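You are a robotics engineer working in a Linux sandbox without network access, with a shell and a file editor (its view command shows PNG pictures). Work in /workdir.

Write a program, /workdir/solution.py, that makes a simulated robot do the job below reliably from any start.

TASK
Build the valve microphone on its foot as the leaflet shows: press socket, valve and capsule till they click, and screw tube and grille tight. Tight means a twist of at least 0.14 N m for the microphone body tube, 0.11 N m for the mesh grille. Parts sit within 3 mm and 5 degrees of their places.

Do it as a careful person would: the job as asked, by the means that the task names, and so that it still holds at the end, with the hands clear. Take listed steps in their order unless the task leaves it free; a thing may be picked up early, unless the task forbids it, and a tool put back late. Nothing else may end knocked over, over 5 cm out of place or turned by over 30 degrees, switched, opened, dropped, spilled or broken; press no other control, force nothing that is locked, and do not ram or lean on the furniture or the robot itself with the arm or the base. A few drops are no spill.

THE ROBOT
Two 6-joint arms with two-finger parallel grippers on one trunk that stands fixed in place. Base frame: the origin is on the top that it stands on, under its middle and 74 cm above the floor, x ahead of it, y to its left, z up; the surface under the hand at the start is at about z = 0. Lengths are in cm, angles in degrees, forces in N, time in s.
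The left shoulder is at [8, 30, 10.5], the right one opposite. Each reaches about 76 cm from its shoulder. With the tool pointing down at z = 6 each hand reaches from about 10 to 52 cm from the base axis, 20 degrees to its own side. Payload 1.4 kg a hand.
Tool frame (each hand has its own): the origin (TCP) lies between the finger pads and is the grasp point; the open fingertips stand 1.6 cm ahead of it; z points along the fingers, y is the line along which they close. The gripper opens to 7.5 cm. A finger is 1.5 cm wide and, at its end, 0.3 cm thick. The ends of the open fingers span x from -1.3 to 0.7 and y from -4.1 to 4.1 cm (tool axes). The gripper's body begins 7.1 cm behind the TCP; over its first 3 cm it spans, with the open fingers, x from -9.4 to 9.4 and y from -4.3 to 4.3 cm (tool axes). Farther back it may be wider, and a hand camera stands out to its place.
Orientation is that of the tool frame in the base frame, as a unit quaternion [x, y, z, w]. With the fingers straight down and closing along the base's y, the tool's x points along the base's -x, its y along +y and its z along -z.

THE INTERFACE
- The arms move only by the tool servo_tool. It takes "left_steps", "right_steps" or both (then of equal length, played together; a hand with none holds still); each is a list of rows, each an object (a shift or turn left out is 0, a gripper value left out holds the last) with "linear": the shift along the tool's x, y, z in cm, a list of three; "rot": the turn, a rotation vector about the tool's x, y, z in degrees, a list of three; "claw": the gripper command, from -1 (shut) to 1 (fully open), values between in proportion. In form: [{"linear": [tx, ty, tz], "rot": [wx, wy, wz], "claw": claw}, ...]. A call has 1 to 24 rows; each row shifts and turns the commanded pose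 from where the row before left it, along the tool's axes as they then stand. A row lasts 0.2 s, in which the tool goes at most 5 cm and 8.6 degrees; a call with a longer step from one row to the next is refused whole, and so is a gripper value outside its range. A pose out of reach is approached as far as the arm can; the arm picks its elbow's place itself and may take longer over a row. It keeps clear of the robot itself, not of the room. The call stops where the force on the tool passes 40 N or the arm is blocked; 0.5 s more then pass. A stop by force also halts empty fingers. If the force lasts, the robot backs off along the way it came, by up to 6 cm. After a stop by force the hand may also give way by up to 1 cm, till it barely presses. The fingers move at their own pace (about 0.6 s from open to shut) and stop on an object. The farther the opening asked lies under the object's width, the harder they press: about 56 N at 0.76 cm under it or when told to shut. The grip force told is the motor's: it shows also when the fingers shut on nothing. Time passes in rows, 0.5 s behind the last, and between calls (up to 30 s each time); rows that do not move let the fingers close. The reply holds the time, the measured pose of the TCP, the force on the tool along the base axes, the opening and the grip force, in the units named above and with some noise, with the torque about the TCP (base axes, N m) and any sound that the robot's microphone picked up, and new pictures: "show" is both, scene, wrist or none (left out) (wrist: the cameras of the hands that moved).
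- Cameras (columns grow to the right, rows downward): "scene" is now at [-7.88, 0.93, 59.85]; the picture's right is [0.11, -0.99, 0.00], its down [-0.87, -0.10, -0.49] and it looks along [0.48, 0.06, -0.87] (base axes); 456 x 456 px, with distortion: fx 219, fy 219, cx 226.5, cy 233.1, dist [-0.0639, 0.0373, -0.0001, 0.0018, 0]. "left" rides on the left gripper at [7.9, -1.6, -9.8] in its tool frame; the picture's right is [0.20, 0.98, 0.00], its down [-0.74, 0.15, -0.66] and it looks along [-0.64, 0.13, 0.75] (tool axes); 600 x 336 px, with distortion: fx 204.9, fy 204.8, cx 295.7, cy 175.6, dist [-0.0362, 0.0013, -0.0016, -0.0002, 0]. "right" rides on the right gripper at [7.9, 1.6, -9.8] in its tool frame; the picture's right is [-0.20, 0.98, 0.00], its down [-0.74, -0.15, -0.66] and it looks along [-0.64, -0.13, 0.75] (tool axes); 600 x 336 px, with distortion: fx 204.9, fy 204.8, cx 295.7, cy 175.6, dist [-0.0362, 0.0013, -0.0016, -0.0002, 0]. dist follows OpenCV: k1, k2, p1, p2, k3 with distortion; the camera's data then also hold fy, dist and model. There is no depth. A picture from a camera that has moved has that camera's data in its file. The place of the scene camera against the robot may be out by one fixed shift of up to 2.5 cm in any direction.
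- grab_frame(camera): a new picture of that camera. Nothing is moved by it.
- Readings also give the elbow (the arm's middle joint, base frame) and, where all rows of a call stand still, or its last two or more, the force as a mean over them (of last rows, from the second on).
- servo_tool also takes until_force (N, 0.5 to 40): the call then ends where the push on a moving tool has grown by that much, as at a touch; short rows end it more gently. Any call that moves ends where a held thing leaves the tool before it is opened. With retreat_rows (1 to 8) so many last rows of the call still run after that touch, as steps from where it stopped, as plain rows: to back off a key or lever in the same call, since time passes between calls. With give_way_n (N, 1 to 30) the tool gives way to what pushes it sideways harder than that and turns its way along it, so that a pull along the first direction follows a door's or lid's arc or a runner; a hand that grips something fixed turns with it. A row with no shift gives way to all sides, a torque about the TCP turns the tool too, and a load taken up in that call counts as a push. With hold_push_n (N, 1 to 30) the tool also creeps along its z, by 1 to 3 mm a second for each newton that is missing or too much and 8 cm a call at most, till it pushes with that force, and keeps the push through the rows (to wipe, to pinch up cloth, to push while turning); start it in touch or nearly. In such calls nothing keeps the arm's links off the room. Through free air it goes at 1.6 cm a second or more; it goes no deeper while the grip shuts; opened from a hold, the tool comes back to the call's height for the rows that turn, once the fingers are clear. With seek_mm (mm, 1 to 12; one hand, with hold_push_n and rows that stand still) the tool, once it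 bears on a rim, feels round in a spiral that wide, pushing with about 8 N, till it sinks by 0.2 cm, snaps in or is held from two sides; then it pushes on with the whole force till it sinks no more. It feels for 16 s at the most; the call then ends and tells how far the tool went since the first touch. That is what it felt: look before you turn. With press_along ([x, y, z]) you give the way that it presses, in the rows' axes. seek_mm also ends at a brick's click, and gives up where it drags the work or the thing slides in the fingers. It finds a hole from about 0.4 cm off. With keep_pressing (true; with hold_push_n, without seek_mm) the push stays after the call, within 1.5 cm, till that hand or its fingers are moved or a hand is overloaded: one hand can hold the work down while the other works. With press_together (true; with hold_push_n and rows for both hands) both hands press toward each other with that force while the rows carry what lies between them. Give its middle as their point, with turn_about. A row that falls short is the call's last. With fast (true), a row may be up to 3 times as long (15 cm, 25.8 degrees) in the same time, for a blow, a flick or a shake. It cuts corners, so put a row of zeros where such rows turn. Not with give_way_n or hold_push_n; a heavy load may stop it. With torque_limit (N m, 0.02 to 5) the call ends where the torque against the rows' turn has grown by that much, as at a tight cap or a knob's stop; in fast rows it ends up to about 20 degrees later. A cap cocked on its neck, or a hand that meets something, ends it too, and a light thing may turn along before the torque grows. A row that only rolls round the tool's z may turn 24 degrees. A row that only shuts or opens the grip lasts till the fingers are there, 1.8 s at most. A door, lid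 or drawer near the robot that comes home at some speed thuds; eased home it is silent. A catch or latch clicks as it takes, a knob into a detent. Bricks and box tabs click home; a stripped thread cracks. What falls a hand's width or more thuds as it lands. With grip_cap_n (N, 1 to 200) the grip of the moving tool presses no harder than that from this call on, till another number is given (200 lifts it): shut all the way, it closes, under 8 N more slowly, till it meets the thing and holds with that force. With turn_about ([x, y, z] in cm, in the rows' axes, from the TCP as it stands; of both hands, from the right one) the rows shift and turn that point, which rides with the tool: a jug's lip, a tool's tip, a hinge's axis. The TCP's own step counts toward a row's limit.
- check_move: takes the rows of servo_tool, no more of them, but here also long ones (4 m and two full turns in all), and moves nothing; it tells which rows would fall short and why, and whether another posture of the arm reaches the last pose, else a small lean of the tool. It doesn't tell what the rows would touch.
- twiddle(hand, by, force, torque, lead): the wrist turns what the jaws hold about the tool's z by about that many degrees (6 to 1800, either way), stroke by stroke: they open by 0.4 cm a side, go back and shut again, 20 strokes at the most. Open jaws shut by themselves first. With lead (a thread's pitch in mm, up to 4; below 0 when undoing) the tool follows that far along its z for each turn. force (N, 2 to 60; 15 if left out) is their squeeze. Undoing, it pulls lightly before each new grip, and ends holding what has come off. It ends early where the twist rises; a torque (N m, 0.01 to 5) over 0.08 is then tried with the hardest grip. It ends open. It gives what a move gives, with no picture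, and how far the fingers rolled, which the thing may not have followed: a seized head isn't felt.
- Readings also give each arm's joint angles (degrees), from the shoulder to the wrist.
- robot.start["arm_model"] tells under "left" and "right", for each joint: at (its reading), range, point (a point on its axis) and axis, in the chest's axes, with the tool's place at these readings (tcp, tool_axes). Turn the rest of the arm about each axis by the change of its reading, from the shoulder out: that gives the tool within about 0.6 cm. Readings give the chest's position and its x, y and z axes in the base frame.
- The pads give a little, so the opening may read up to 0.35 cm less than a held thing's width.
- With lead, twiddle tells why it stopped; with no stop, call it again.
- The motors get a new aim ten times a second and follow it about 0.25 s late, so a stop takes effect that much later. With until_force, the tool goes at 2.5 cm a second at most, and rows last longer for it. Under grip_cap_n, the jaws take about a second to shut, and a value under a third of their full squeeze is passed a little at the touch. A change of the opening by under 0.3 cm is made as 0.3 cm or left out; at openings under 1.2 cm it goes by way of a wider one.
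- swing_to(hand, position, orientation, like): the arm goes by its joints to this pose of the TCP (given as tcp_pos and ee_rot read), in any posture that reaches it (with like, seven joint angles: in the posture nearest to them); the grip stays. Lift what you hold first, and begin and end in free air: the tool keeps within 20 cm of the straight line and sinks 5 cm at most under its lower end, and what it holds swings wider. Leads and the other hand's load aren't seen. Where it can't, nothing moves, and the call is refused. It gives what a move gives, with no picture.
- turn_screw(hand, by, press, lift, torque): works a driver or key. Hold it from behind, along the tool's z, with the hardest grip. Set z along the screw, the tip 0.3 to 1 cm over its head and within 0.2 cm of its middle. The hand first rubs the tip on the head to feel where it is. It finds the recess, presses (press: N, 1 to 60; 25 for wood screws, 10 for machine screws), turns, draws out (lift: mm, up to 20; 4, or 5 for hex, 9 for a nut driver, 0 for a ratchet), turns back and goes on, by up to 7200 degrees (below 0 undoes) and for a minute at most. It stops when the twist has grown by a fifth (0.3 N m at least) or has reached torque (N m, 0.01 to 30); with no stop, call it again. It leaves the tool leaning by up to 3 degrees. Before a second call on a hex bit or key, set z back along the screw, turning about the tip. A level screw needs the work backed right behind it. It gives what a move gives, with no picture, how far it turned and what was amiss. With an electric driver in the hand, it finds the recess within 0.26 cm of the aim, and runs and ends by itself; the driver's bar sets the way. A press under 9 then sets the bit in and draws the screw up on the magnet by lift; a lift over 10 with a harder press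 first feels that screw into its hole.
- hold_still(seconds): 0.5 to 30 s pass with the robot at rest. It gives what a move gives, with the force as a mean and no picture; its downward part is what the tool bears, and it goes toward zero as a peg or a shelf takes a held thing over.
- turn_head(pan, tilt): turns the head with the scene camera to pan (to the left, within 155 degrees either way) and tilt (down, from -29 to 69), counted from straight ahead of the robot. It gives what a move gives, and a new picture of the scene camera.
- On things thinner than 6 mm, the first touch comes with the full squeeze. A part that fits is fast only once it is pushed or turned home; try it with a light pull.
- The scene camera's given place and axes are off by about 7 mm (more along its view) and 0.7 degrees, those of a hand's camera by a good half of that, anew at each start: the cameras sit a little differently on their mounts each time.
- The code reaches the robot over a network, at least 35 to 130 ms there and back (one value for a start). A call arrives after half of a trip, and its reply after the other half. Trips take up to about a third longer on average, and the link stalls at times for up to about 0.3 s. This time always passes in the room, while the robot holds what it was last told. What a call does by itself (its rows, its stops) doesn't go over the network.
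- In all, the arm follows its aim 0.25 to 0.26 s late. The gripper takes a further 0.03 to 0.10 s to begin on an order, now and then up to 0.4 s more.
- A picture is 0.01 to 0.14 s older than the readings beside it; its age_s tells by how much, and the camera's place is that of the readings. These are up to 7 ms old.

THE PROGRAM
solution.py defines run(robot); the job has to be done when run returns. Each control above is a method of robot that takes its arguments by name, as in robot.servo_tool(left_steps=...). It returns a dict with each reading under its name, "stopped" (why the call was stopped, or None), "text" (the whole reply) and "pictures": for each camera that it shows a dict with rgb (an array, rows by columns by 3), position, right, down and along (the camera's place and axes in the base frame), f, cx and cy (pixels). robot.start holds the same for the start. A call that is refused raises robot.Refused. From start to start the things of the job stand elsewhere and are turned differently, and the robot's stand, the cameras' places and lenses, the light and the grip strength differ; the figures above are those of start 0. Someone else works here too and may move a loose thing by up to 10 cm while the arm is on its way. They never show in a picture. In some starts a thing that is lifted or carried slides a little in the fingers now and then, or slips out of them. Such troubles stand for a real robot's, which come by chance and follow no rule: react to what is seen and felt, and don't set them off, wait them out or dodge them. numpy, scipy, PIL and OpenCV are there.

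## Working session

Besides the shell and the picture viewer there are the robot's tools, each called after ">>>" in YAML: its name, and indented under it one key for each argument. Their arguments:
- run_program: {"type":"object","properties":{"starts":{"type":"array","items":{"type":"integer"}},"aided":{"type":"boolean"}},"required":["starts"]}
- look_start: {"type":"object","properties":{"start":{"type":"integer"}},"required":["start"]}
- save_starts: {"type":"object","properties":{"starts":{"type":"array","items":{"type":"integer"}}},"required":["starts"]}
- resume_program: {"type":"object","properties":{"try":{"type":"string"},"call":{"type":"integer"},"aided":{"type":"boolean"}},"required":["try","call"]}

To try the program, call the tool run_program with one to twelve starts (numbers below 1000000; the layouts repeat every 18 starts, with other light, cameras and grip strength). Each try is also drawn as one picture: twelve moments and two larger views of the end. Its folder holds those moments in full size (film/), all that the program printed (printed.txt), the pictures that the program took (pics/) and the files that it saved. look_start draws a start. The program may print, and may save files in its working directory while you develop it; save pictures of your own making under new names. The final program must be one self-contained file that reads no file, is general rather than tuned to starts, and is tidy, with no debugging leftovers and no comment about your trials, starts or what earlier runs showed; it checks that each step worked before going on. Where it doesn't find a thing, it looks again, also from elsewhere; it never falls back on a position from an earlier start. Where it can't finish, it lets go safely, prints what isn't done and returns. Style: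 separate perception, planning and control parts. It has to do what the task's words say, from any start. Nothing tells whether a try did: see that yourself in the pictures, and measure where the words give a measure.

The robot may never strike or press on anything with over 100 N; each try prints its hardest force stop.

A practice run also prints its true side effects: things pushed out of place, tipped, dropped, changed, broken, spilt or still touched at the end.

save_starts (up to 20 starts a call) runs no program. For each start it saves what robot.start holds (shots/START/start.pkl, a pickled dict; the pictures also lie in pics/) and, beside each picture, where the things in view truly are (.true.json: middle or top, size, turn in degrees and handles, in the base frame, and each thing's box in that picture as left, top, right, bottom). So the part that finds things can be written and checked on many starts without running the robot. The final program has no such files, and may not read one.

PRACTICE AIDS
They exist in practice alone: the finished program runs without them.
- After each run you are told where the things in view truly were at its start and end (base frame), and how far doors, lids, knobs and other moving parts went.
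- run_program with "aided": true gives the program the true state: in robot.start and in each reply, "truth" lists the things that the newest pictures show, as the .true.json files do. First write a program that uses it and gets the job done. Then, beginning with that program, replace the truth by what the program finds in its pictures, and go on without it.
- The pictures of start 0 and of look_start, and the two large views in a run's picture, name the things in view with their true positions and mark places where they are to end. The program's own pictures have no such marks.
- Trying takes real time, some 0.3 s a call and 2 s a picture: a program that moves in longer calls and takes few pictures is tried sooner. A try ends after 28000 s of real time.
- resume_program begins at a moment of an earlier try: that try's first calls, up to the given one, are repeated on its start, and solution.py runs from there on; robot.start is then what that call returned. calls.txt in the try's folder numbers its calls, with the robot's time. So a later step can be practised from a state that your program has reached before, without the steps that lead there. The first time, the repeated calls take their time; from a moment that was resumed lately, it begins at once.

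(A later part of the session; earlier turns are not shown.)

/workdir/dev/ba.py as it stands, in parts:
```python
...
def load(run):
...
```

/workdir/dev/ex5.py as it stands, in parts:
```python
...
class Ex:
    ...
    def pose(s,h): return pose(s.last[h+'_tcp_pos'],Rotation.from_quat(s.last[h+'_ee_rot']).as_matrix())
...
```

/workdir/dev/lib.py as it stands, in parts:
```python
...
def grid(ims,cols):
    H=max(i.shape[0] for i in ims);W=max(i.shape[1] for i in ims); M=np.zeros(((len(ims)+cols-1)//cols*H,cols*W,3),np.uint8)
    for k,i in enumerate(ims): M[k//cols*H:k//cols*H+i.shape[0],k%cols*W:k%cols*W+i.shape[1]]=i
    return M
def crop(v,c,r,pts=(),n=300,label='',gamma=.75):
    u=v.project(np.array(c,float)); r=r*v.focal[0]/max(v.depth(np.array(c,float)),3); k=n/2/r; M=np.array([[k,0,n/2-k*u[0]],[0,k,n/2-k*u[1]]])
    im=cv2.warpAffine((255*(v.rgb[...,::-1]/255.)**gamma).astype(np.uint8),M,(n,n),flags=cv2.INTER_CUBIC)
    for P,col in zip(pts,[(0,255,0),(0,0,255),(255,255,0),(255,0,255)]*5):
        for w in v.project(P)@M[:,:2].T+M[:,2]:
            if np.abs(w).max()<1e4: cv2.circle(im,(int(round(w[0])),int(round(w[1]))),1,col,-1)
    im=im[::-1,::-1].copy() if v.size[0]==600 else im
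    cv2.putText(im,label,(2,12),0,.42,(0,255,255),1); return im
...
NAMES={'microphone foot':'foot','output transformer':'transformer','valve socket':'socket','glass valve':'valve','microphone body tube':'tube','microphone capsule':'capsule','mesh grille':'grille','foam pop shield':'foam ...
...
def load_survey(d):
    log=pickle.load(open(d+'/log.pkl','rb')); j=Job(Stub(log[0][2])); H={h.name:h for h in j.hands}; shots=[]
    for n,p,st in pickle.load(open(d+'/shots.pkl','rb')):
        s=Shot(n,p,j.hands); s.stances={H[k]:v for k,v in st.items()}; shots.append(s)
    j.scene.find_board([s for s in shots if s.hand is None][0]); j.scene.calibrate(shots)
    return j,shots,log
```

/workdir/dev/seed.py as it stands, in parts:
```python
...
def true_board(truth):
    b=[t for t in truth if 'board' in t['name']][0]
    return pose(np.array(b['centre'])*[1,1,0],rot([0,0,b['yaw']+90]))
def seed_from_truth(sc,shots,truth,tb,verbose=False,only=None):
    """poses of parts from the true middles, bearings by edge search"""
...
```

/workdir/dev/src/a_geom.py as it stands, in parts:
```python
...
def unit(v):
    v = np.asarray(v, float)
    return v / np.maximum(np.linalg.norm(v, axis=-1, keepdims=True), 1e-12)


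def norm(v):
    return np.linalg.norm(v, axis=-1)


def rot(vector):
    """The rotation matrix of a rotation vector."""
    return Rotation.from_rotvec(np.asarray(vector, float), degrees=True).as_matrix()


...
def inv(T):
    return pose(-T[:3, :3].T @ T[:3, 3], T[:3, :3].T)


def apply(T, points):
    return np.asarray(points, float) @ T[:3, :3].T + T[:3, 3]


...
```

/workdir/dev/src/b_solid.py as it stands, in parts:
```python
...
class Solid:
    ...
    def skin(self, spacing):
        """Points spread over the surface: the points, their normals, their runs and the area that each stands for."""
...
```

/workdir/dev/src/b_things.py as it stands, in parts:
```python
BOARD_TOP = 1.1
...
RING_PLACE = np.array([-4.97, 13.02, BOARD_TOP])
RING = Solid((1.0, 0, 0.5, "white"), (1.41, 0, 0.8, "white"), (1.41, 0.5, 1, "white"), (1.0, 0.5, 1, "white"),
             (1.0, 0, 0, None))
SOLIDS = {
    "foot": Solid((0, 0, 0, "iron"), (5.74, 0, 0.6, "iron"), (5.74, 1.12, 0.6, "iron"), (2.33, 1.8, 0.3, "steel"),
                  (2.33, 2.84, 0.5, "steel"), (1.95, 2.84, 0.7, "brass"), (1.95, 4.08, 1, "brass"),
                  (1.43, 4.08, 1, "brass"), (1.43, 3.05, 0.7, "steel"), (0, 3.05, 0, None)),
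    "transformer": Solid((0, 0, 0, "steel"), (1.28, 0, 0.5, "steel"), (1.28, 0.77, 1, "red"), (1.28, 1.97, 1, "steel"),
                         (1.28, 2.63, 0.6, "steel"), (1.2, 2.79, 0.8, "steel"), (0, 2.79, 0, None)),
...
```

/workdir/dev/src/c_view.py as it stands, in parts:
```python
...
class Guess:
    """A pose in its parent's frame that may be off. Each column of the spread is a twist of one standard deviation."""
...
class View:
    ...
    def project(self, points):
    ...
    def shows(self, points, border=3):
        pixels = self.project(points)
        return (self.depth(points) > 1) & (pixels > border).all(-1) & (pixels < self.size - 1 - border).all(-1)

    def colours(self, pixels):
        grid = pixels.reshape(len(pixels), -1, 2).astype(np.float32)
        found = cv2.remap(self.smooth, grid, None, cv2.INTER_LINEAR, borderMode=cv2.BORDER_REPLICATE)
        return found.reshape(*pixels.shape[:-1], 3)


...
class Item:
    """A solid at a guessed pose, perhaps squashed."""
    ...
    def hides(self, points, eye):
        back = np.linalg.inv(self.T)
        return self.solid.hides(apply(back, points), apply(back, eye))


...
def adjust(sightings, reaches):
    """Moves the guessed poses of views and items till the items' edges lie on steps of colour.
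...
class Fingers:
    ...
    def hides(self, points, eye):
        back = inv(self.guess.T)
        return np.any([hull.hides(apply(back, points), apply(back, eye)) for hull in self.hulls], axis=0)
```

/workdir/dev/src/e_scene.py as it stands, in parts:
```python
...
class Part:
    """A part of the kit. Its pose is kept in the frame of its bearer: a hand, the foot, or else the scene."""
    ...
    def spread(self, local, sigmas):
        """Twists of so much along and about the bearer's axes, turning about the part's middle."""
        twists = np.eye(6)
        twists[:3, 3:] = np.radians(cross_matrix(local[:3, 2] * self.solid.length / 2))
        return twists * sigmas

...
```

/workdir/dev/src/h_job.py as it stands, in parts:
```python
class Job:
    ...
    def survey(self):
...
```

>>> run_program:
  starts: [20,24,25,26,28,30,31,32,33,34]
  aided: true

```text
start 20: the program ran to its end; ended at 60 s after 22 calls; force stops 0; side effects: none; picture: runs/024_start20/film.png
truly, at the start (base frame, cm): microphone foot middle [25.7, 13.8, 3.2], turned 171.0 degrees; output transformer middle [33.3, 25.9, 2.5], turned -27.0 degrees; foam pop shield middle [12.4, -9.2, 3.3], turned 70.0 degrees; valve socket middle [38.0, 3.5, 2.0], turned -179.0 degrees; glass valve middle [27.0, 31.8, 2.2], turned 90.0 degrees; microphone body tube middle [36.4, 12.7, 3.5], turned 152.0 degrees; microphone capsule middle [20.1, -5.0, 2.2], turned 87.0 degrees; mesh grille middle [27.4, -19.0, 3.5], turned -163.0 degrees; microphone leaflet middle [54.4, 15.6, 13.3], turned -89.0 degrees; microphone kit board middle [29.0, 11.9, 0.8], turned -94.0 degrees; yellow kids t-shirt middle [31.2, 57.7, 2.7], its own corners (two of the hem, then the upper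 outer ends) [[24.3, 59.2, 0.1], [37.8, 68.7, 0.7], [38.8, 55.0, 0.2], [31.0, 56.4, 0.1]], the middle of its top edge [37.4, 54.9, 0.6], 20% lying open; stickers stock case middle [73.5, -15.0, 4.0], turned 0.0 degrees
truly, at the end (base frame, cm): microphone foot middle [25.7, 13.8, 3.2], turned 171.0 degrees; output transformer middle [33.3, 25.9, 2.5], turned -27.0 degrees; foam pop shield middle [12.4, -9.2, 3.3], turned 70.0 degrees; valve socket middle [38.0, 3.5, 2.0], turned -179.0 degrees; glass valve middle [27.0, 31.8, 2.2], turned 90.0 degrees; microphone body tube middle [36.4, 12.7, 3.5], turned 152.0 degrees; microphone capsule middle [20.1, -5.0, 2.2], turned 87.0 degrees; mesh grille middle [27.4, -19.0, 3.5], turned -163.0 degrees; yellow kids t-shirt middle [31.2, 57.7, 2.7], its own corners (two of the hem, then the upper outer ends) [[24.3, 59.2, 0.1], [37.8, 68.7, 0.7], [38.8, 55.0, 0.2], [31.0, 56.4, 0.1]], the middle of its top edge [37.4, 54.9, 0.6], 20% lying open; microphone kit board middle [29.0, 11.9, 0.8], turned -94.0 degrees; microphone leaflet middle [54.4, 15.6, 13.3], turned -89.0 degrees

start 24: the program ran to its end; ended at 72 s after 23 calls; force stops 0; side effects: none; picture: runs/024_start24/film.png
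truly, at the start (base frame, cm): microphone foot middle [30.6, 0.7, 3.2], turned -89.0 degrees; output transformer middle [40.6, 18.7, 2.5], turned -48.0 degrees; foam pop shield middle [15.4, -14.5, 2.8], turned -148.0 degrees; valve socket middle [28.1, 20.1, 2.0], turned -174.0 degrees; glass valve middle [40.7, 4.3, 2.2], turned 26.0 degrees; microphone body tube middle [27.8, -10.6, 3.5], turned -156.0 degrees; microphone capsule middle [20.1, 9.9, 2.2], turned -132.0 degrees; mesh grille middle [39.0, -26.2, 3.5], turned -139.0 degrees; yellow kids t-shirt middle [31.2, 47.7, 2.7], its own corners (two of the hem, then the upper outer ends) [[24.3, 49.2, 0.1], [37.8, 58.7, 0.7], [38.8, 45.0, 0.2], [31.0, 46.4, 0.1]], the middle of its top edge [37.4, 44.9, 0.6], 20% lying open; microphone leaflet middle [53.9, 2.9, 13.3], turned -90.0 degrees; microphone kit board middle [30.6, 0.7, 0.8], turned -89.0 degrees; stickers stock case middle [73.5, -25.0, 4.0], turned 0.0 degrees
truly, at the end (base frame, cm): microphone foot middle [30.6, 0.7, 3.2], turned -89.0 degrees; output transformer middle [40.6, 18.7, 2.5], turned -48.0 degrees; foam pop shield middle [15.4, -14.5, 2.8], turned -148.0 degrees; valve socket middle [28.1, 20.1, 2.0], turned -174.0 degrees; glass valve middle [40.7, 4.3, 2.2], turned 26.0 degrees; microphone body tube middle [27.8, -10.6, 3.5], turned -156.0 degrees; microphone capsule middle [20.1, 9.9, 2.2], turned -132.0 degrees; mesh grille middle [39.0, -26.2, 3.5], turned -139.0 degrees; yellow kids t-shirt middle [31.2, 47.7, 2.7], its own corners (two of the hem, then the upper outer ends) [[24.3, 49.2, 0.1], [37.8, 58.7, 0.7], [38.8, 45.0, 0.2], [31.0, 46.4, 0.1]], the middle of its top edge [37.4, 44.9, 0.6], 20% lying open

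start 25: the program ran to its end; ended at 72 s after 23 calls; force stops 0; side effects: none; picture: runs/024_start25/film.png
truly, at the start (base frame, cm): microphone foot middle [35.4, 3.9, 3.2], turned 95.0 degrees; output transformer middle [31.8, 16.9, 2.5], turned 175.0 degrees; foam pop shield middle [16.2, -10.6, 3.4], turned 23.0 degrees; valve socket middle [30.7, 27.9, 2.0], turned -10.0 degrees; glass valve middle [41.1, 18.0, 2.2], turned 169.0 degrees; microphone body tube middle [40.6, -7.5, 3.5], turned 53.0 degrees; microphone capsule middle [15.5, -1.8, 1.1], turned -96.0 degrees; mesh grille middle [39.0, -19.1, 3.5], turned -114.0 degrees; microphone kit board middle [30.8, 7.9, 0.8], turned -90.0 degrees; yellow kids t-shirt middle [31.2, 52.7, 2.7], its own corners (two of the hem, then the upper outer ends) [[24.3, 54.2, 0.1], [37.8, 63.7, 0.7], [38.8, 50.0, 0.2], [31.0, 51.4, 0.1]], the middle of its top edge [37.4, 49.9, 0.6], 20% lying open; microphone leaflet middle [54.5, 4.1, 13.3], turned -90.0 degrees; stickers stock case middle [73.5, -20.0, 4.0], turned 0.0 degrees
truly, at the end (base frame, cm): microphone foot middle [35.4, 3.9, 3.2], turned 95.0 degrees; output transformer middle [31.8, 16.9, 2.5], turned 175.0 degrees; foam pop shield middle [16.2, -10.6, 3.4], turned 23.0 degrees; valve socket middle [30.7, 27.9, 2.0], turned -10.0 degrees; glass valve middle [41.1, 18.0, 2.2], turned 169.0 degrees; microphone body tube middle [40.6, -7.5, 3.5], turned 53.0 degrees; microphone capsule middle [15.5, -1.8, 1.1], turned -96.0 degrees; mesh grille middle [39.0, -19.1, 3.5], turned -114.0 degrees; yellow kids t-shirt middle [31.2, 52.7, 2.7], its own corners (two of the hem, then the upper outer ends) [[24.3, 54.2,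 0.1], [37.8, 63.7, 0.7], [38.8, 50.0, 0.2], [31.0, 51.4, 0.1]], the middle of its top edge [37.4, 49.9, 0.6], 20% lying open

start 26: the program ran to its end; ended at 72 s after 23 calls; force stops 0; side effects: none; picture: runs/024_start26/film.png
truly, at the start (base frame, cm): microphone foot middle [30.8, 12.9, 3.2], turned -90.0 degrees; output transformer middle [32.6, 23.5, 2.5], turned 1.0 degrees; foam pop shield middle [17.5, 0.5, 3.6], turned 62.0 degrees; valve socket middle [27.9, 33.9, 2.0], turned 92.0 degrees; glass valve middle [41.2, 15.8, 2.1], turned 114.0 degrees; microphone body tube middle [33.8, -5.1, 3.5], turned -167.0 degrees; microphone capsule middle [21.3, -11.3, 2.2], turned 171.0 degrees; mesh grille middle [34.0, -17.3, 3.5], turned -85.0 degrees; microphone leaflet middle [53.9, 12.9, 13.3], turned -90.0 degrees; microphone kit board middle [30.8, 12.9, 0.8], turned -90.0 degrees; yellow kids t-shirt middle [31.2, 57.7, 2.7], its own corners (two of the hem, then the upper outer ends) [[24.3, 59.2, 0.1], [37.8, 68.7, 0.7], [38.8, 55.0, 0.2], [31.0, 56.4, 0.1]], the middle of its top edge [37.4, 54.9, 0.6], 20% lying open; stickers stock case middle [73.5, -15.0, 4.0], turned 0.0 degrees
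truly, at the end (base frame, cm): microphone foot middle [30.8, 12.9, 3.2], turned -90.0 degrees; output transformer middle [32.6, 23.5, 2.5], turned 1.0 degrees; foam pop shield middle [17.5, 0.5, 3.6], turned 62.0 degrees; valve socket middle [27.9, 33.9, 2.0], turned 92.0 degrees; glass valve middle [41.2, 15.8, 2.1], turned 114.0 degrees; microphone body tube middle [33.8, -5.1, 3.5], turned -167.0 degrees; microphone capsule middle [21.3, -11.3, 2.2], turned 171.0 degrees; mesh grille middle [34.0, -17.3, 3.5], turned -85.0 degrees; yellow kids t-shirt middle [31.2, 57.7, 2.7], its own corners (two of the hem, then the upper outer ends) [[24.3, 59.2, 0.1], [37.8, 68.7, 0.7], [38.8, 55.0, 0.2], [31.0, 56.4, 0.1]], the middle of its top edge [37.4, 54.9, 0.6], 20% lying open; microphone kit board middle [30.8, 12.9, 0.8], turned -90.0 degrees; microphone leaflet middle [53.9, 12.9, 13.3], turned -90.0 degrees

start 28: the program ran to its end; ended at 60 s after 22 calls; force stops 0; side effects: none; picture: runs/024_start28/film.png
truly, at the start (base frame, cm): microphone foot middle [28.8, 13.8, 3.2], turned -136.0 degrees; output transformer middle [36.1, 32.6, 2.5], turned -161.0 degrees; foam pop shield middle [15.0, 13.6, 3.9], turned 21.0 degrees; valve socket middle [20.9, 32.9, 2.0], turned 131.0 degrees; glass valve middle [26.6, 31.3, 2.2], turned -124.0 degrees; microphone body tube middle [31.3, -0.1, 6.3], turned -90.0 degrees; microphone capsule middle [20.5, -6.7, 2.2], turned -91.0 degrees; mesh grille middle [35.1, -16.6, 3.5], turned 72.0 degrees; microphone leaflet middle [49.2, 11.4, 13.3], turned -89.0 degrees; microphone kit board middle [25.8, 12.9, 0.8], turned -90.0 degrees; stickers stock case middle [68.5, -15.0, 4.0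], turned 0.0 degrees; yellow kids t-shirt middle [26.2, 57.7, 2.7], its own corners (two of the hem, then the upper outer ends) [[19.3, 59.2, 0.1], [32.8, 68.7, 0.7], [33.8, 55.0, 0.2], [26.0, 56.4, 0.1]], the middle of its top edge [32.4, 54.9, 0.6], 20% lying open
truly, at the end (base frame, cm): microphone foot middle [28.8, 13.8, 3.2], turned -136.0 degrees; output transformer middle [36.1, 32.6, 2.5], turned -161.0 degrees; foam pop shield middle [15.0, 13.6, 3.9], turned 21.0 degrees; valve socket middle [20.9, 32.9, 2.0], turned 131.0 degrees; glass valve middle [26.6, 31.3, 2.2], turned -124.0 degrees; microphone body tube middle [31.3, -0.1, 6.3], turned -90.0 degrees; microphone capsule middle [20.5, -6.7, 2.2], turned -91.0 degrees; mesh grille middle [35.1, -16.6, 3.5], turned 72.0 degrees; yellow kids t-shirt middle [26.2, 57.7, 2.7], its own corners (two of the hem, then the upper outer ends) [[19.3, 59.2, 0.1], [32.8, 68.7, 0.7], [33.8, 55.0, 0.2], [26.0, 56.4, 0.1]], the middle of its top edge [32.4, 54.9, 0.6], 20% lying open; microphone kit board middle [25.8, 12.9, 0.8], turned -90.0 degrees; microphone leaflet middle [49.2, 11.4, 13.3], turned -89.0 degrees

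start 30: the program ran to its end; ended at 69 s after 23 calls; force stops 0; side effects: none; picture: runs/024_start30/film.png
truly, at the start (base frame, cm): microphone foot middle [30.8, -2.1, 3.2], turned -90.0 degrees; output transformer middle [26.0, 18.1, 2.5], turned 66.0 degrees; foam pop shield middle [26.2, -26.1, 3.9], turned 93.0 degrees; valve socket middle [34.5, 14.0, 2.0], turned -54.0 degrees; glass valve middle [34.4, 19.2, 2.2], turned 170.0 degrees; microphone body tube middle [34.3, -18.3, 3.5], turned 99.0 degrees; microphone capsule middle [16.8, -0.4, 1.1], turned 94.0 degrees; mesh grille middle [33.8, -27.2, 3.5], turned -35.0 degrees; yellow kids t-shirt middle [31.2, 42.7, 2.7], its own corners (two of the hem, then the upper outer ends) [[24.3, 44.2, 0.1], [37.8, 53.7, 0.7], [38.8, 40.0, 0.2], [31.0, 41.4, 0.1]], the middle of its top edge [37.4, 39.9, 0.6], 20% lying open; microphone kit board middle [30.8, -2.1, 0.8], turned -90.0 degrees; microphone leaflet middle [54.6, -1.5, 13.3], turned -91.0 degrees; stickers stock case middle [73.5, -30.0, 4.0], turned 0.0 degrees
truly, at the end (base frame, cm): microphone foot middle [30.8, -2.1, 3.2], turned -90.0 degrees; output transformer middle [26.0, 18.1, 2.5], turned 66.0 degrees; foam pop shield middle [26.2, -26.1, 3.9], turned 94.0 degrees; valve socket middle [34.5, 14.0, 2.0], turned -54.0 degrees; glass valve middle [34.4, 19.4, 2.1], turned 86.0 degrees; microphone body tube middle [34.3, -18.3, 3.5], turned 178.0 degrees; microphone capsule middle [16.8, -0.4, 1.1], turned 94.0 degrees; mesh grille middle [37.4, -31.4, 3.5], turned -35.0 degrees; yellow kids t-shirt middle [31.2, 42.7, 2.7], its own corners (two of the hem, then the upper outer ends) [[24.3, 44.2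, 0.1], [37.8, 53.7, 0.7], [38.8, 40.0, 0.2], [31.0, 41.4, 0.1]], the middle of its top edge [37.4, 39.9, 0.6], 20% lying open

start 31: the program ran to its end; ended at 73 s after 23 calls; force stops 0; side effects: none; picture: runs/024_start31/film.png
truly, at the start (base frame, cm): microphone foot middle [27.4, 14.5, 3.2], turned -14.0 degrees; output transformer middle [31.2, 29.1, 2.5], turned 161.0 degrees; foam pop shield middle [20.4, -10.8, 3.9], turned -76.0 degrees; valve socket middle [39.8, 20.9, 2.0], turned 135.0 degrees; glass valve middle [25.8, 29.4, 2.2], turned 46.0 degrees; microphone body tube middle [39.2, -6.7, 3.5], turned -147.0 degrees; microphone capsule middle [16.3, 0.4, 1.1], turned 16.0 degrees; mesh grille middle [39.2, -15.7, 3.5], turned -88.0 degrees; microphone kit board middle [30.8, 12.9, 0.8], turned -90.0 degrees; microphone leaflet middle [54.2, 11.6, 13.3], turned -89.0 degrees; yellow kids t-shirt middle [31.2, 57.7, 2.7], its own corners (two of the hem, then the upper outer ends) [[24.3, 59.2, 0.1], [37.8, 68.7, 0.7], [38.8, 55.0, 0.2], [31.0, 56.4, 0.1]], the middle of its top edge [37.4, 54.9, 0.6], 20% lying open; stickers stock case middle [73.5, -15.0, 4.0], turned 0.0 degrees
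truly, at the end (base frame, cm): microphone foot middle [27.4, 14.5, 3.2], turned -14.0 degrees; output transformer middle [31.2, 29.1, 2.5], turned 161.0 degrees; foam pop shield middle [20.4, -10.8, 3.9], turned -76.0 degrees; valve socket middle [39.8, 20.9, 2.0], turned 135.0 degrees; glass valve middle [25.8, 29.4, 2.2], turned 46.0 degrees; microphone body tube middle [39.2, -6.7, 3.5], turned -147.0 degrees; microphone capsule middle [16.3, 0.4, 1.1], turned 16.0 degrees; mesh grille middle [39.2, -15.7, 3.5], turned -88.0 degrees; yellow kids t-shirt middle [31.2, 57.7, 2.7], its own corners (two of the hem, then the upper outer ends) [[24.3, 59.2, 0.1], [37.8, 68.7, 0.7], [38.8, 55.0, 0.2], [31.0, 56.4, 0.1]], the middle of its top edge [37.4, 54.9, 0.6], 20% lying open; microphone kit board middle [30.8, 12.9, 0.8], turned -90.0 degrees

start 32: the program ran to its end; ended at 88 s after 26 calls; force stops 0; side effects: none; picture: runs/024_start32/film.png
truly, at the start (base frame, cm): microphone foot middle [26.2, 4.0, 3.2], turned 164.0 degrees; output transformer middle [40.2, 1.7, 2.5], turned -41.0 degrees; foam pop shield middle [15.3, -16.5, 3.2], turned -23.0 degrees; valve socket middle [32.0, -7.0, 2.0], turned -72.0 degrees; glass valve middle [26.4, -13.2, 2.2], turned -179.0 degrees; microphone body tube middle [40.1, -18.5, 3.5], turned -134.0 degrees; microphone capsule middle [21.3, -7.8, 2.2], turned -144.0 degrees; mesh grille middle [29.3, -28.3, 3.5], turned -6.0 degrees; yellow kids t-shirt middle [31.2, 47.7, 2.7], its own corners (two of the hem, then the upper outer ends) [[24.3, 49.2, 0.1], [37.8, 58.7, 0.7], [38.8, 45.0, 0.2], [31.0, 46.4, 0.1]], the middle of its top edge [37.4, 44.9, 0.6], 20% lying open;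 microphone kit board middle [30.8, 2.9, 0.8], turned -90.0 degrees; microphone leaflet middle [54.1, 0.2, 13.3], turned -91.0 degrees; stickers stock case middle [73.5, -25.0, 4.0], turned 0.0 degrees
truly, at the end (base frame, cm): microphone foot middle [26.2, 4.0, 3.2], turned 164.0 degrees; output transformer middle [40.2, 1.7, 2.5], turned -41.0 degrees; foam pop shield middle [15.3, -16.5, 3.2], turned -23.0 degrees; valve socket middle [32.0, -7.0, 2.0], turned -72.0 degrees; glass valve middle [26.4, -13.2, 2.2], turned -179.0 degrees; microphone body tube middle [40.1, -18.5, 3.5], turned -134.0 degrees; microphone capsule middle [21.3, -7.8, 2.2], turned -144.0 degrees; mesh grille middle [29.3, -28.3, 3.5], turned -6.0 degrees; yellow kids t-shirt middle [31.2, 47.7, 2.7], its own corners (two of the hem, then the upper outer ends) [[24.3, 49.2, 0.1], [37.8, 58.7, 0.7], [38.8, 45.0, 0.2], [31.0, 46.4, 0.1]], the middle of its top edge [37.4, 44.9, 0.6], 20% lying open

start 33: the program ran to its end; ended at 63 s after 22 calls; force stops 0; side effects: none; picture: runs/024_start33/film.png
truly, at the start (base frame, cm): microphone foot middle [28.6, 13.3, 3.2], turned 149.0 degrees; output transformer middle [41.1, 27.9, 2.5], turned 45.0 degrees; foam pop shield middle [20.0, -8.4, 3.9], turned -23.0 degrees; valve socket middle [25.9, 29.1, 2.0], turned -63.0 degrees; glass valve middle [40.8, 14.0, 2.2], turned 119.0 degrees; microphone body tube middle [38.4, -0.4, 3.5], turned 99.0 degrees; microphone capsule middle [15.6, 1.2, 1.7], turned 86.0 degrees; mesh grille middle [24.7, -17.7, 3.5], turned 73.0 degrees; microphone leaflet middle [54.7, 22.9, 13.3], turned -91.0 degrees; microphone kit board middle [30.8, 12.9, 0.8], turned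 -90.0 degrees; yellow kids t-shirt middle [31.2, 57.7, 2.7], its own corners (two of the hem, then the upper outer ends) [[24.3, 59.2, 0.1], [37.8, 68.7, 0.7], [38.8, 55.0, 0.2], [31.0, 56.4, 0.1]], the middle of its top edge [37.4, 54.9, 0.6], 20% lying open; stickers stock case middle [73.5, -15.0, 4.0], turned 0.0 degrees
truly, at the end (base frame, cm): microphone foot middle [28.6, 13.3, 3.2], turned 149.0 degrees; output transformer middle [41.1, 27.9, 2.5], turned 45.0 degrees; foam pop shield middle [20.0, -8.4, 3.9], turned -23.0 degrees; valve socket middle [25.9, 29.1, 2.0], turned -63.0 degrees; glass valve middle [40.8, 14.0, 2.2], turned 119.0 degrees; microphone body tube middle [38.4, -0.4, 3.5], turned 99.0 degrees; microphone capsule middle [15.6, 1.2, 1.7], turned 86.0 degrees; mesh grille middle [24.7, -17.7, 3.5], turned 73.0 degrees; yellow kids t-shirt middle [31.2, 57.7, 2.7], its own corners (two of the hem, then the upper outer ends) [[24.3, 59.2, 0.1], [37.8, 68.7, 0.7], [38.8, 55.0, 0.2], [31.0, 56.4, 0.1]], the middle of its top edge [37.4, 54.9, 0.6], 20% lying open; microphone leaflet middle [54.7, 22.9, 13.3], turned -91.0 degrees; microphone kit board middle [30.8, 12.9, 0.8], turned -90.0 degrees

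start 34: the program ran to its end; ended at 71 s after 22 calls; force stops 0; side effects: none; picture: runs/024_start34/film.png
truly, at the start (base frame, cm): microphone foot middle [27.9, 1.4, 3.2], turned -73.0 degrees; output transformer middle [30.5, 19.0, 2.5], turned -166.0 degrees; foam pop shield middle [16.3, -19.7, 3.9], turned 1.0 degrees; valve socket middle [21.5, 24.3, 2.0], turned 93.0 degrees; glass valve middle [25.4, 16.0, 2.2], turned 27.0 degrees; microphone body tube middle [26.7, -12.9, 3.5], turned 86.0 degrees; microphone capsule middle [10.9, 5.5, 1.1], turned 86.0 degrees; mesh grille middle [28.6, -29.0, 3.5], turned -155.0 degrees; yellow kids t-shirt middle [26.2, 47.7, 2.7], its own corners (two of the hem, then the upper outer ends) [[19.3, 49.2, 0.1], [32.8, 58.7, 0.7], [33.8, 45.0, 0.2], [26.0, 46.4, 0.1]], the middle of its top edge [32.4, 44.9, 0.6], 20% lying open; microphone leaflet middle [49.6, 3.0, 13.3], turned -91.0 degrees; stickers stock case middle [68.5, -25.0, 4.0], turned 0.0 degrees; microphone kit board middle [25.8, 2.9, 0.8], turned -90.0 degrees
truly, at the end (base frame, cm): microphone foot middle [27.9, 1.4, 3.2], turned -73.0 degrees; output transformer middle [30.5, 19.0, 2.5], turned -166.0 degrees; foam pop shield middle [16.3, -19.7, 3.9], turned 1.0 degrees; valve socket middle [21.5, 24.3, 2.0], turned 93.0 degrees; glass valve middle [25.4, 16.0, 2.2], turned 27.0 degrees; microphone body tube middle [26.7, -12.9, 3.5], turned 86.0 degrees; microphone capsule middle [10.9, 5.5, 1.1], turned 86.0 degrees; mesh grille middle [28.6, -29.0, 3.5], turned -155.0 degrees; yellow kids t-shirt middle [26.2, 47.7, 2.7], its own corners (two of the hem, then the upper outer ends) [[19.3, 49.2, 0.1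], [32.8, 58.7, 0.7], [33.8, 45.0, 0.2], [26.0, 46.4, 0.1]], the middle of its top edge [32.4, 44.9, 0.6], 20% lying open
```

```bash
cd /workdir
cd dev; mkdir -p cache; cat > mk.py <<'E'
from lib import *
ds=sorted(os.path.dirname(f) for f in glob.glob('../runs/*/shots.pkl'))
for d in ds[int(sys.argv[1])::2]:
    n=int(d.split('start')[1]); j,shots,log=load_survey(d); tr={x['name']:x for l in log for x in l[2].get('truth',[])}
    tb=true_board(tr.values()); views=seed_from_truth(j.scene,shots,list(tr.values()),tb)
    M=j.scene.board@inv(tb)
    for v,s in zip(views,shots):
        v.name=s.hand.name if s.hand else 'scene'
        for b in v.blockers:
            if isinstance(b,Fingers): b.guess=Guess(b.guess.T)
    pickle.dump(dict(views=views,board=j.scene.board,origin=j.scene.origin,poses={k:p.local for k,p in j.scene.parts.items()},true={NAMES[k]:apply(M,t['centre']) for k,t in tr.items() if k in NAMES}),open(f'cache/{n}.pkl','wb'))
    print(n,[round(float(norm(p.middle-apply(M,[t for t in tr.values() if NAMES.get(t['name'])==k][0]['centre']))),2) for k,p in j.scene.parts.items()],flush=True)
E
export OMP_NUM_THREADS=1; time (python mk.py 0 & python mk.py 1; wait)
```

```text
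0 [0.04, 0.05, 0.06, 0.13, 0.06, 0.06, 0.04, 0.11]
1 [0.09, 0.02, 0.06, 0.19, 0.16, 0.05, 0.07, 0.07]
17 [0.04, 0.13, 0.06, 0.2, 0.06, 0.05, 0.07, 0.05]
11 [0.03, 0.03, 0.08, 0.07, 0.04, 0.14, 0.05, 0.1]
4 [0.13, 0.04, 0.08, 0.15, 0.06, 0.08, 0.23, 0.2]
3 [0.04, 0.06, 0.05, 0.13, 0.06, 0.04, 0.05, 0.03]
9 [0.03, 0.06, 0.07, 0.09, 0.07, 0.05, 0.05, 0.06]
5 [0.1, 0.04, 0.05, 0.06, 0.18, 0.06, 0.04, 0.05]
24 [0.04, 0.13, 0.11, 0.17, 0.08, 0.09, 0.07, 0.05]
20 [0.05, 0.12, 0.09, 0.25, 0.22, 0.11, 0.14, 0.12]
26 [0.02, 0.04, 0.04, 0.07, 0.07, 0.07, 0.06, 0.05]
25 [0.09, 0.04, 0.05, 0.09, 0.07, 0.04, 0.04, 0.18]
28 [0.03, 0.05, 0.07, 0.12, 0.11, 0.08, 0.04, 0.05]
30 [0.05, 0.06, 0.04, 0.05, 0.05, 0.06, 0.04, 0.03]
31 [0.02, 0.03, 0.05, 0.2, 0.05, 0.05, 0.03, 0.05]
32 [0.04, 0.05, 0.04, 0.04, 0.07, 0.03, 0.04, 0.01]
34 [0.09, 0.04, 0.09, 0.12, 0.08, 0.05, 0.09, 0.05]
33 [0.03, 0.04, 0.04, 0.24, 0.07, 0.06, 0.02, 0.07]
real	0m29.013s
user	0m55.380s
sys	0m1.194s
```

```bash
cd /workdir/dev; cat >> lib.py <<'E'
def cached(): return {int(os.path.basename(f)[:-4]):pickle.load(open(f,'rb')) for f in sorted(glob.glob('/workdir/dev/cache/*.pkl'))}
E
cat > c1.py <<'E'
from lib import *
C=cached(); ims=[]
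for n,c in C.items():
    felt=apply(c['board'],[(x,y,BOARD_TOP) for x in np.arange(-11,11.1,1) for y in np.arange(-31,31.1,1)]); out=[]
    for v in c['views']:
        ok=v.shows(felt)&~np.any([b.hides(felt,v.eye) for b in v.blockers],0); col=v.colours(v.project(felt[ok])); out.append(v.name[0]+'%d,%d,%d'%tuple(np.median(col,0)))
    if n in (0,1,3,4,20,33): print(n,' '.join(out))
    T=c['poses']['valve']; m=apply(T,Z*2.7)
    vs=sorted([v for v in c['views'] if v.shows(m,10) and not any(b.hides(m[None],v.eye)[0] for b in v.blockers)],key=lambda v:norm(v.eye-m))
    for v in vs[:2]: ims.append(crop(v,m,3.5,[apply(T,[Z*.65])],n=130,label='%d %.0f'%(n,norm(v.eye-m))))
cv2.imwrite('/tmp/a.png',grid(ims,9))
E
python c1.py
```

```text
0 s64,70,89 r66,77,101 l70,80,102 l67,74,93 l69,77,98 l68,76,97 r69,77,99 r65,71,88 r63,70,89 s66,73,94
1 s64,77,106 r50,57,75 l61,73,103 l66,77,106 l62,72,97 l65,76,106 r56,66,88 r60,70,95 r62,73,99 s68,82,113
20 s75,84,112 r69,93,137 l59,70,96 l62,78,108 l67,83,118 l68,85,120 r56,73,104 r60,79,111 r63,82,117 s74,85,115
3 s59,66,89 r54,63,82 l66,78,108 l60,69,89 l65,75,100 l60,70,93 r58,65,85 r55,64,87 r59,68,88 s60,69,92
33 s71,87,122 r80,91,123 l74,88,121 l76,87,116 l72,84,110 l75,89,121 r82,95,125 r79,91,121 r88,103,140 s73,90,125
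4 s74,85,112 r82,98,132 l51,66,90 l62,82,113 l63,84,121 l60,77,106 r74,88,118 r66,80,106 r65,79,108 s73,85,111
```

View /tmp/a.png

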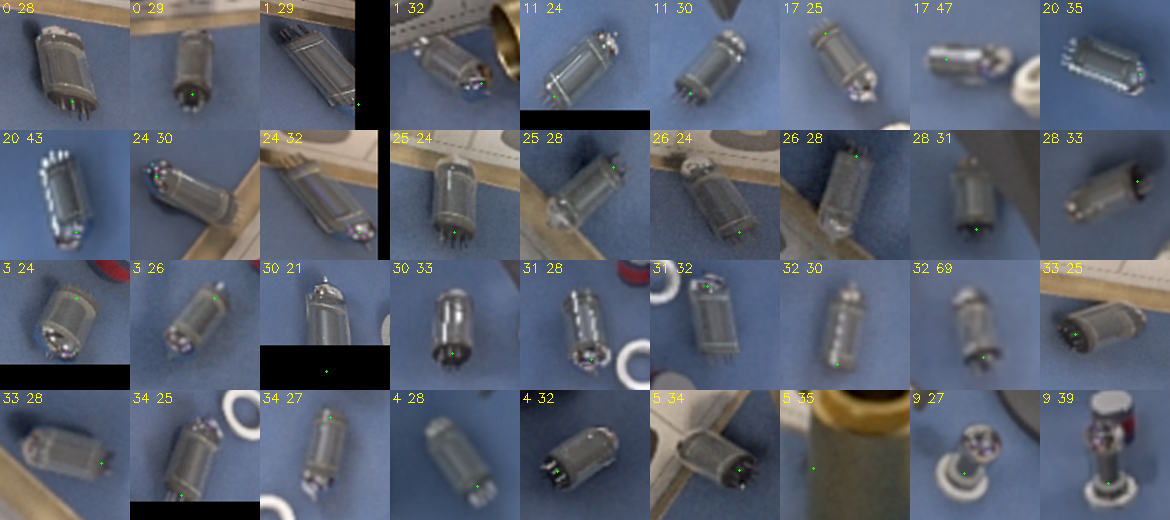

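```bash
cd /workdir/dev; export OMP_NUM_THREADS=1; cat > c2.py <<'E'
from lib import *
C=cached()
for n in (1,20,24,31):
    c=C[n]
    if not c.get('flipped'):
        T=c['poses']['valve']; T=T@pose(Z*5.2,rot([180,0,0])); it=Item(SOLIDS['valve'],Guess(T,Part('valve').spread(T,[.3,.3,.05,1,1,8])))
        adjust([(v,it,v.blockers) for v in c['views']],(4,2,2)); c['poses']['valve']=it.guess.T; c['flipped']=1; pickle.dump(c,open(f'cache/{n}.pkl','wb'))
S=collections.defaultdict(list); rng=np.random.default_rng(0)
def feat(c):
    f=np.log(c+10); return np.stack([f[...,0]-f[...,2],f[...,1]-(f[...,0]+f[...,2])/2,f.mean(-1)-np.log(90)],-1)
for n,c in C.items():
    B=c['board']; felt=apply(B,[(x,y,BOARD_TOP) for x in np.arange(-9,11.1,1) for y in np.arange(-31,31.1,1)])
    wood=apply(B,[(x,y,0) for x in np.arange(-19,-13,.7) for y in np.arange(-18,18,.7)]+[(x,y,0) for x in np.arange(-12,12,1) for y in np.arange(-40,-35,1)])
    items={k:Item(SOLIDS[k],Guess(T)) for k,T in c['poses'].items()}; ring=Item(RING,Guess(B@pose(RING_PLACE)))
    for v in c['views']:
        def vis(P,skip=None):
            ok=v.shows(P)
            for b in v.blockers+list(items.values())+[ring]:
                if b is not skip and ok.any(): ok[ok]=~b.hides(P[ok],v.eye)
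            return ok
        col=v.colours(v.project(felt[vis(felt)])); g=np.array([65,78,106])/np.median(col,0)
        S['felt'].append(feat(col*g)[rng.integers(len(col),size=100)])
        w=wood[vis(wood)]
        if len(w)>20: S['wood'].append(feat(v.colours(v.project(w))*g)[rng.integers(len(w),size=60)])
        for k,it in items.items():
            if n==30 and k=='grille' or norm(it.middle-v.eye)>48: continue
            P,N,run,A=it.solid.skin(.3); e=apply(inv(it.T),v.eye); cs=(unit(e-P)*N).sum(1); ok=cs>.3; ok[ok]=~it.solid.hides(P[ok]+.02*N[ok],e)
            W=apply(it.T,P); ok[ok]=vis(W[ok],it)
            if ok.sum()<20: continue
            i=rng.choice(np.flatnonzero(ok),200,p=(A*cs)[ok]/(A*cs)[ok].sum()); F=feat(v.colours(v.project(W[i]))*g); pn=np.array(it.solid.paints)[run[i]]
            for p in set(pn): S[k+':'+p].append(F[pn==p])
S={k:np.vstack(v) for k,v in S.items()}; pickle.dump(S,open('paint.pkl','wb'))
ims=[]
for k,F in sorted(S.items()):
    row=[]
    for b,lo,hi in ((1,-.6,.6),(2,-1.6,1.3)):
        H=np.histogram2d(F[:,b],F[:,0],bins=(60,95),range=((lo,hi),(-.7,1.9)))[0][::-1]; im=cv2.cvtColor(cv2.resize((255*(H/H.max())**.4).astype(np.uint8),(190,100),interpolation=0),8)
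        im[:,int(190*.7/2.6)]=(0,0,120); im[int(100*hi/(hi-lo))]=(0,0,120); im[:,-1]=im[-1]=90; row.append(im)
    cv2.putText(row[0],k+' %d'%len(F),(2,10),0,.38,(0,255,255)); ims.append(np.vstack(row))
cv2.imwrite('/tmp/a.png',grid(ims,6))
E
python c2.py
```

```text
(no output)
```

View /tmp/a.png

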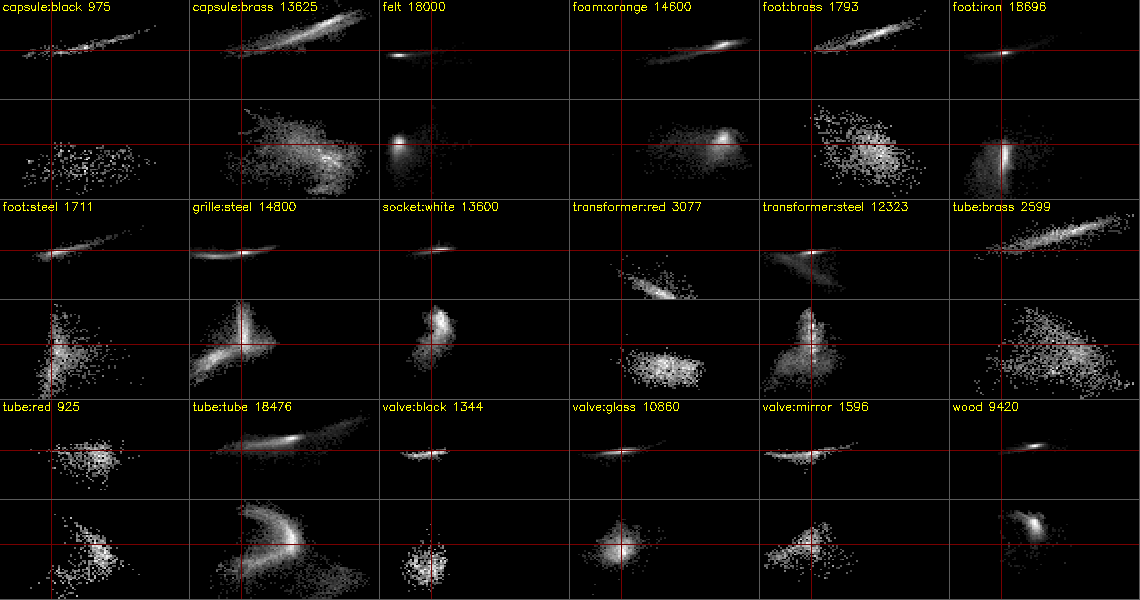

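```bash
cd /workdir/dev; export OMP_NUM_THREADS=1; cat > c3.py <<'E'
import pickle,numpy as np
S=pickle.load(open('paint.pkl','rb')); rng=np.random.default_rng(1)
G={'felt':(['felt'],2),'wood':(['wood'],3),'iron':(['foot:iron'],2),'steel':(['grille:steel','foot:steel'],3),'can':(['transformer:steel'],3),'brass':(['capsule:brass','foot:brass','tube:brass'],4),
'satin':(['tube:tube'],5),'red':(['transformer:red'],2),'band':(['tube:red'],2),'white':(['socket:white'],2),'black':(['valve:black','capsule:black'],2),'glass':(['valve:glass'],2),'mirror':(['valve:mirror'],2),'orange':(['foam:orange'],2)}
out='PAINTS = {\n'
for name,(ks,K) in G.items():
    F=np.vstack([S[k] for k in ks]); F=F[rng.integers(len(F),size=6000)]; best=None
    for tr in range(6):
        m=F[rng.integers(len(F),size=K)]; s=np.tile(F.std(0),(K,1)); w=np.ones(K)/K
        for it in range(80):
            p=w*np.exp(-.5*(((F[:,None]-m)/s)**2).sum(-1))/s.prod(1); tot=p.sum(1)+0.03*np.exp(-.5*(((F-[.3,0,0])/[.7,.25,.8])**2).sum(-1))/(.7*.25*.8); r=p/tot[:,None]
            w=r.sum(0)/r.sum(); m=r.T@F/r.sum(0)[:,None]; s=np.sqrt(r.T@F**2/r.sum(0)[:,None]-m**2+np.array([.03,.012,.08])**2)
        ll=np.log(tot).mean()
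        if best is None or ll>best[0]: best=ll,w,m,s
    ll,w,m,s=best; rows=[tuple(int(round(100*x)) for x in np.r_[w[k],m[k],s[k]]) for k in np.argsort(-w)]
    lines=[', '.join(str(r) for r in rows[i:i+3]) for i in range(0,len(rows),3)]
    out+=f'    "{name}": ['+(',\n'+' '*(len(name)+9)).join(lines)+'],\n'
print(out+'    "any": [(100, 30, 0, 0, 70, 25, 80)],\n}')
E
python c3.py
```

```text
PAINTS = {
    "felt": [(95, -44, -6, 0, 6, 1, 16), (5, -30, -6, -35, 14, 3, 35)],
    "wood": [(91, 46, 5, 57, 6, 2, 17), (8, 31, 2, 80, 8, 2, 12), (1, 39, 1, -8, 23, 3, 31)],
    "iron": [(86, 5, -3, -34, 5, 2, 24), (14, -14, -6, -75, 12, 2, 41)],
    "steel": [(57, 5, -3, 25, 7, 2, 41), (36, -34, -7, -41, 16, 2, 27), (7, 31, 1, -3, 9, 2, 25)],
    "can": [(70, 1, -2, 26, 7, 2, 36), (18, -22, -11, -44, 15, 5, 25), (12, 7, -29, -58, 15, 7, 22)],
    "brass": [(31, 79, 17, -9, 13, 4, 40), (29, 109, 26, -45, 10, 4, 47), (26, 131, 35, -54, 13, 4, 31),
              (15, 38, 6, -12, 21, 5, 56)],
    "satin": [(47, 68, 14, 19, 7, 2, 27), (20, 51, 7, -11, 12, 4, 25), (16, 17, 5, -54, 18, 4, 23),
              (12, 37, 10, 78, 14, 4, 23), (6, 126, 23, -102, 21, 9, 27)],
    "red": [(59, 51, -49, -65, 16, 7, 22), (41, 86, -64, -76, 12, 5, 22)],
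    "band": [(60, 63, -5, -10, 13, 8, 30), (40, 48, -15, -76, 26, 11, 30)],
    "white": [(89, 13, 1, 57, 7, 2, 26), (11, -5, -2, -9, 9, 2, 23)],
    "black": [(74, -1, -4, -63, 17, 3, 29), (26, 65, 8, -58, 25, 6, 29)],
    "glass": [(78, 2, -1, -8, 8, 2, 23), (22, -14, -3, -18, 9, 2, 21)],
    "mirror": [(75, 1, -5, 0, 14, 4, 29), (25, -37, -6, -31, 13, 2, 19)],
    "orange": [(78, 140, 6, 10, 8, 3, 20), (22, 119, 1, -12, 15, 3, 27)],
    "any": [(100, 30, 0, 0, 70, 25, 80)],
}
```

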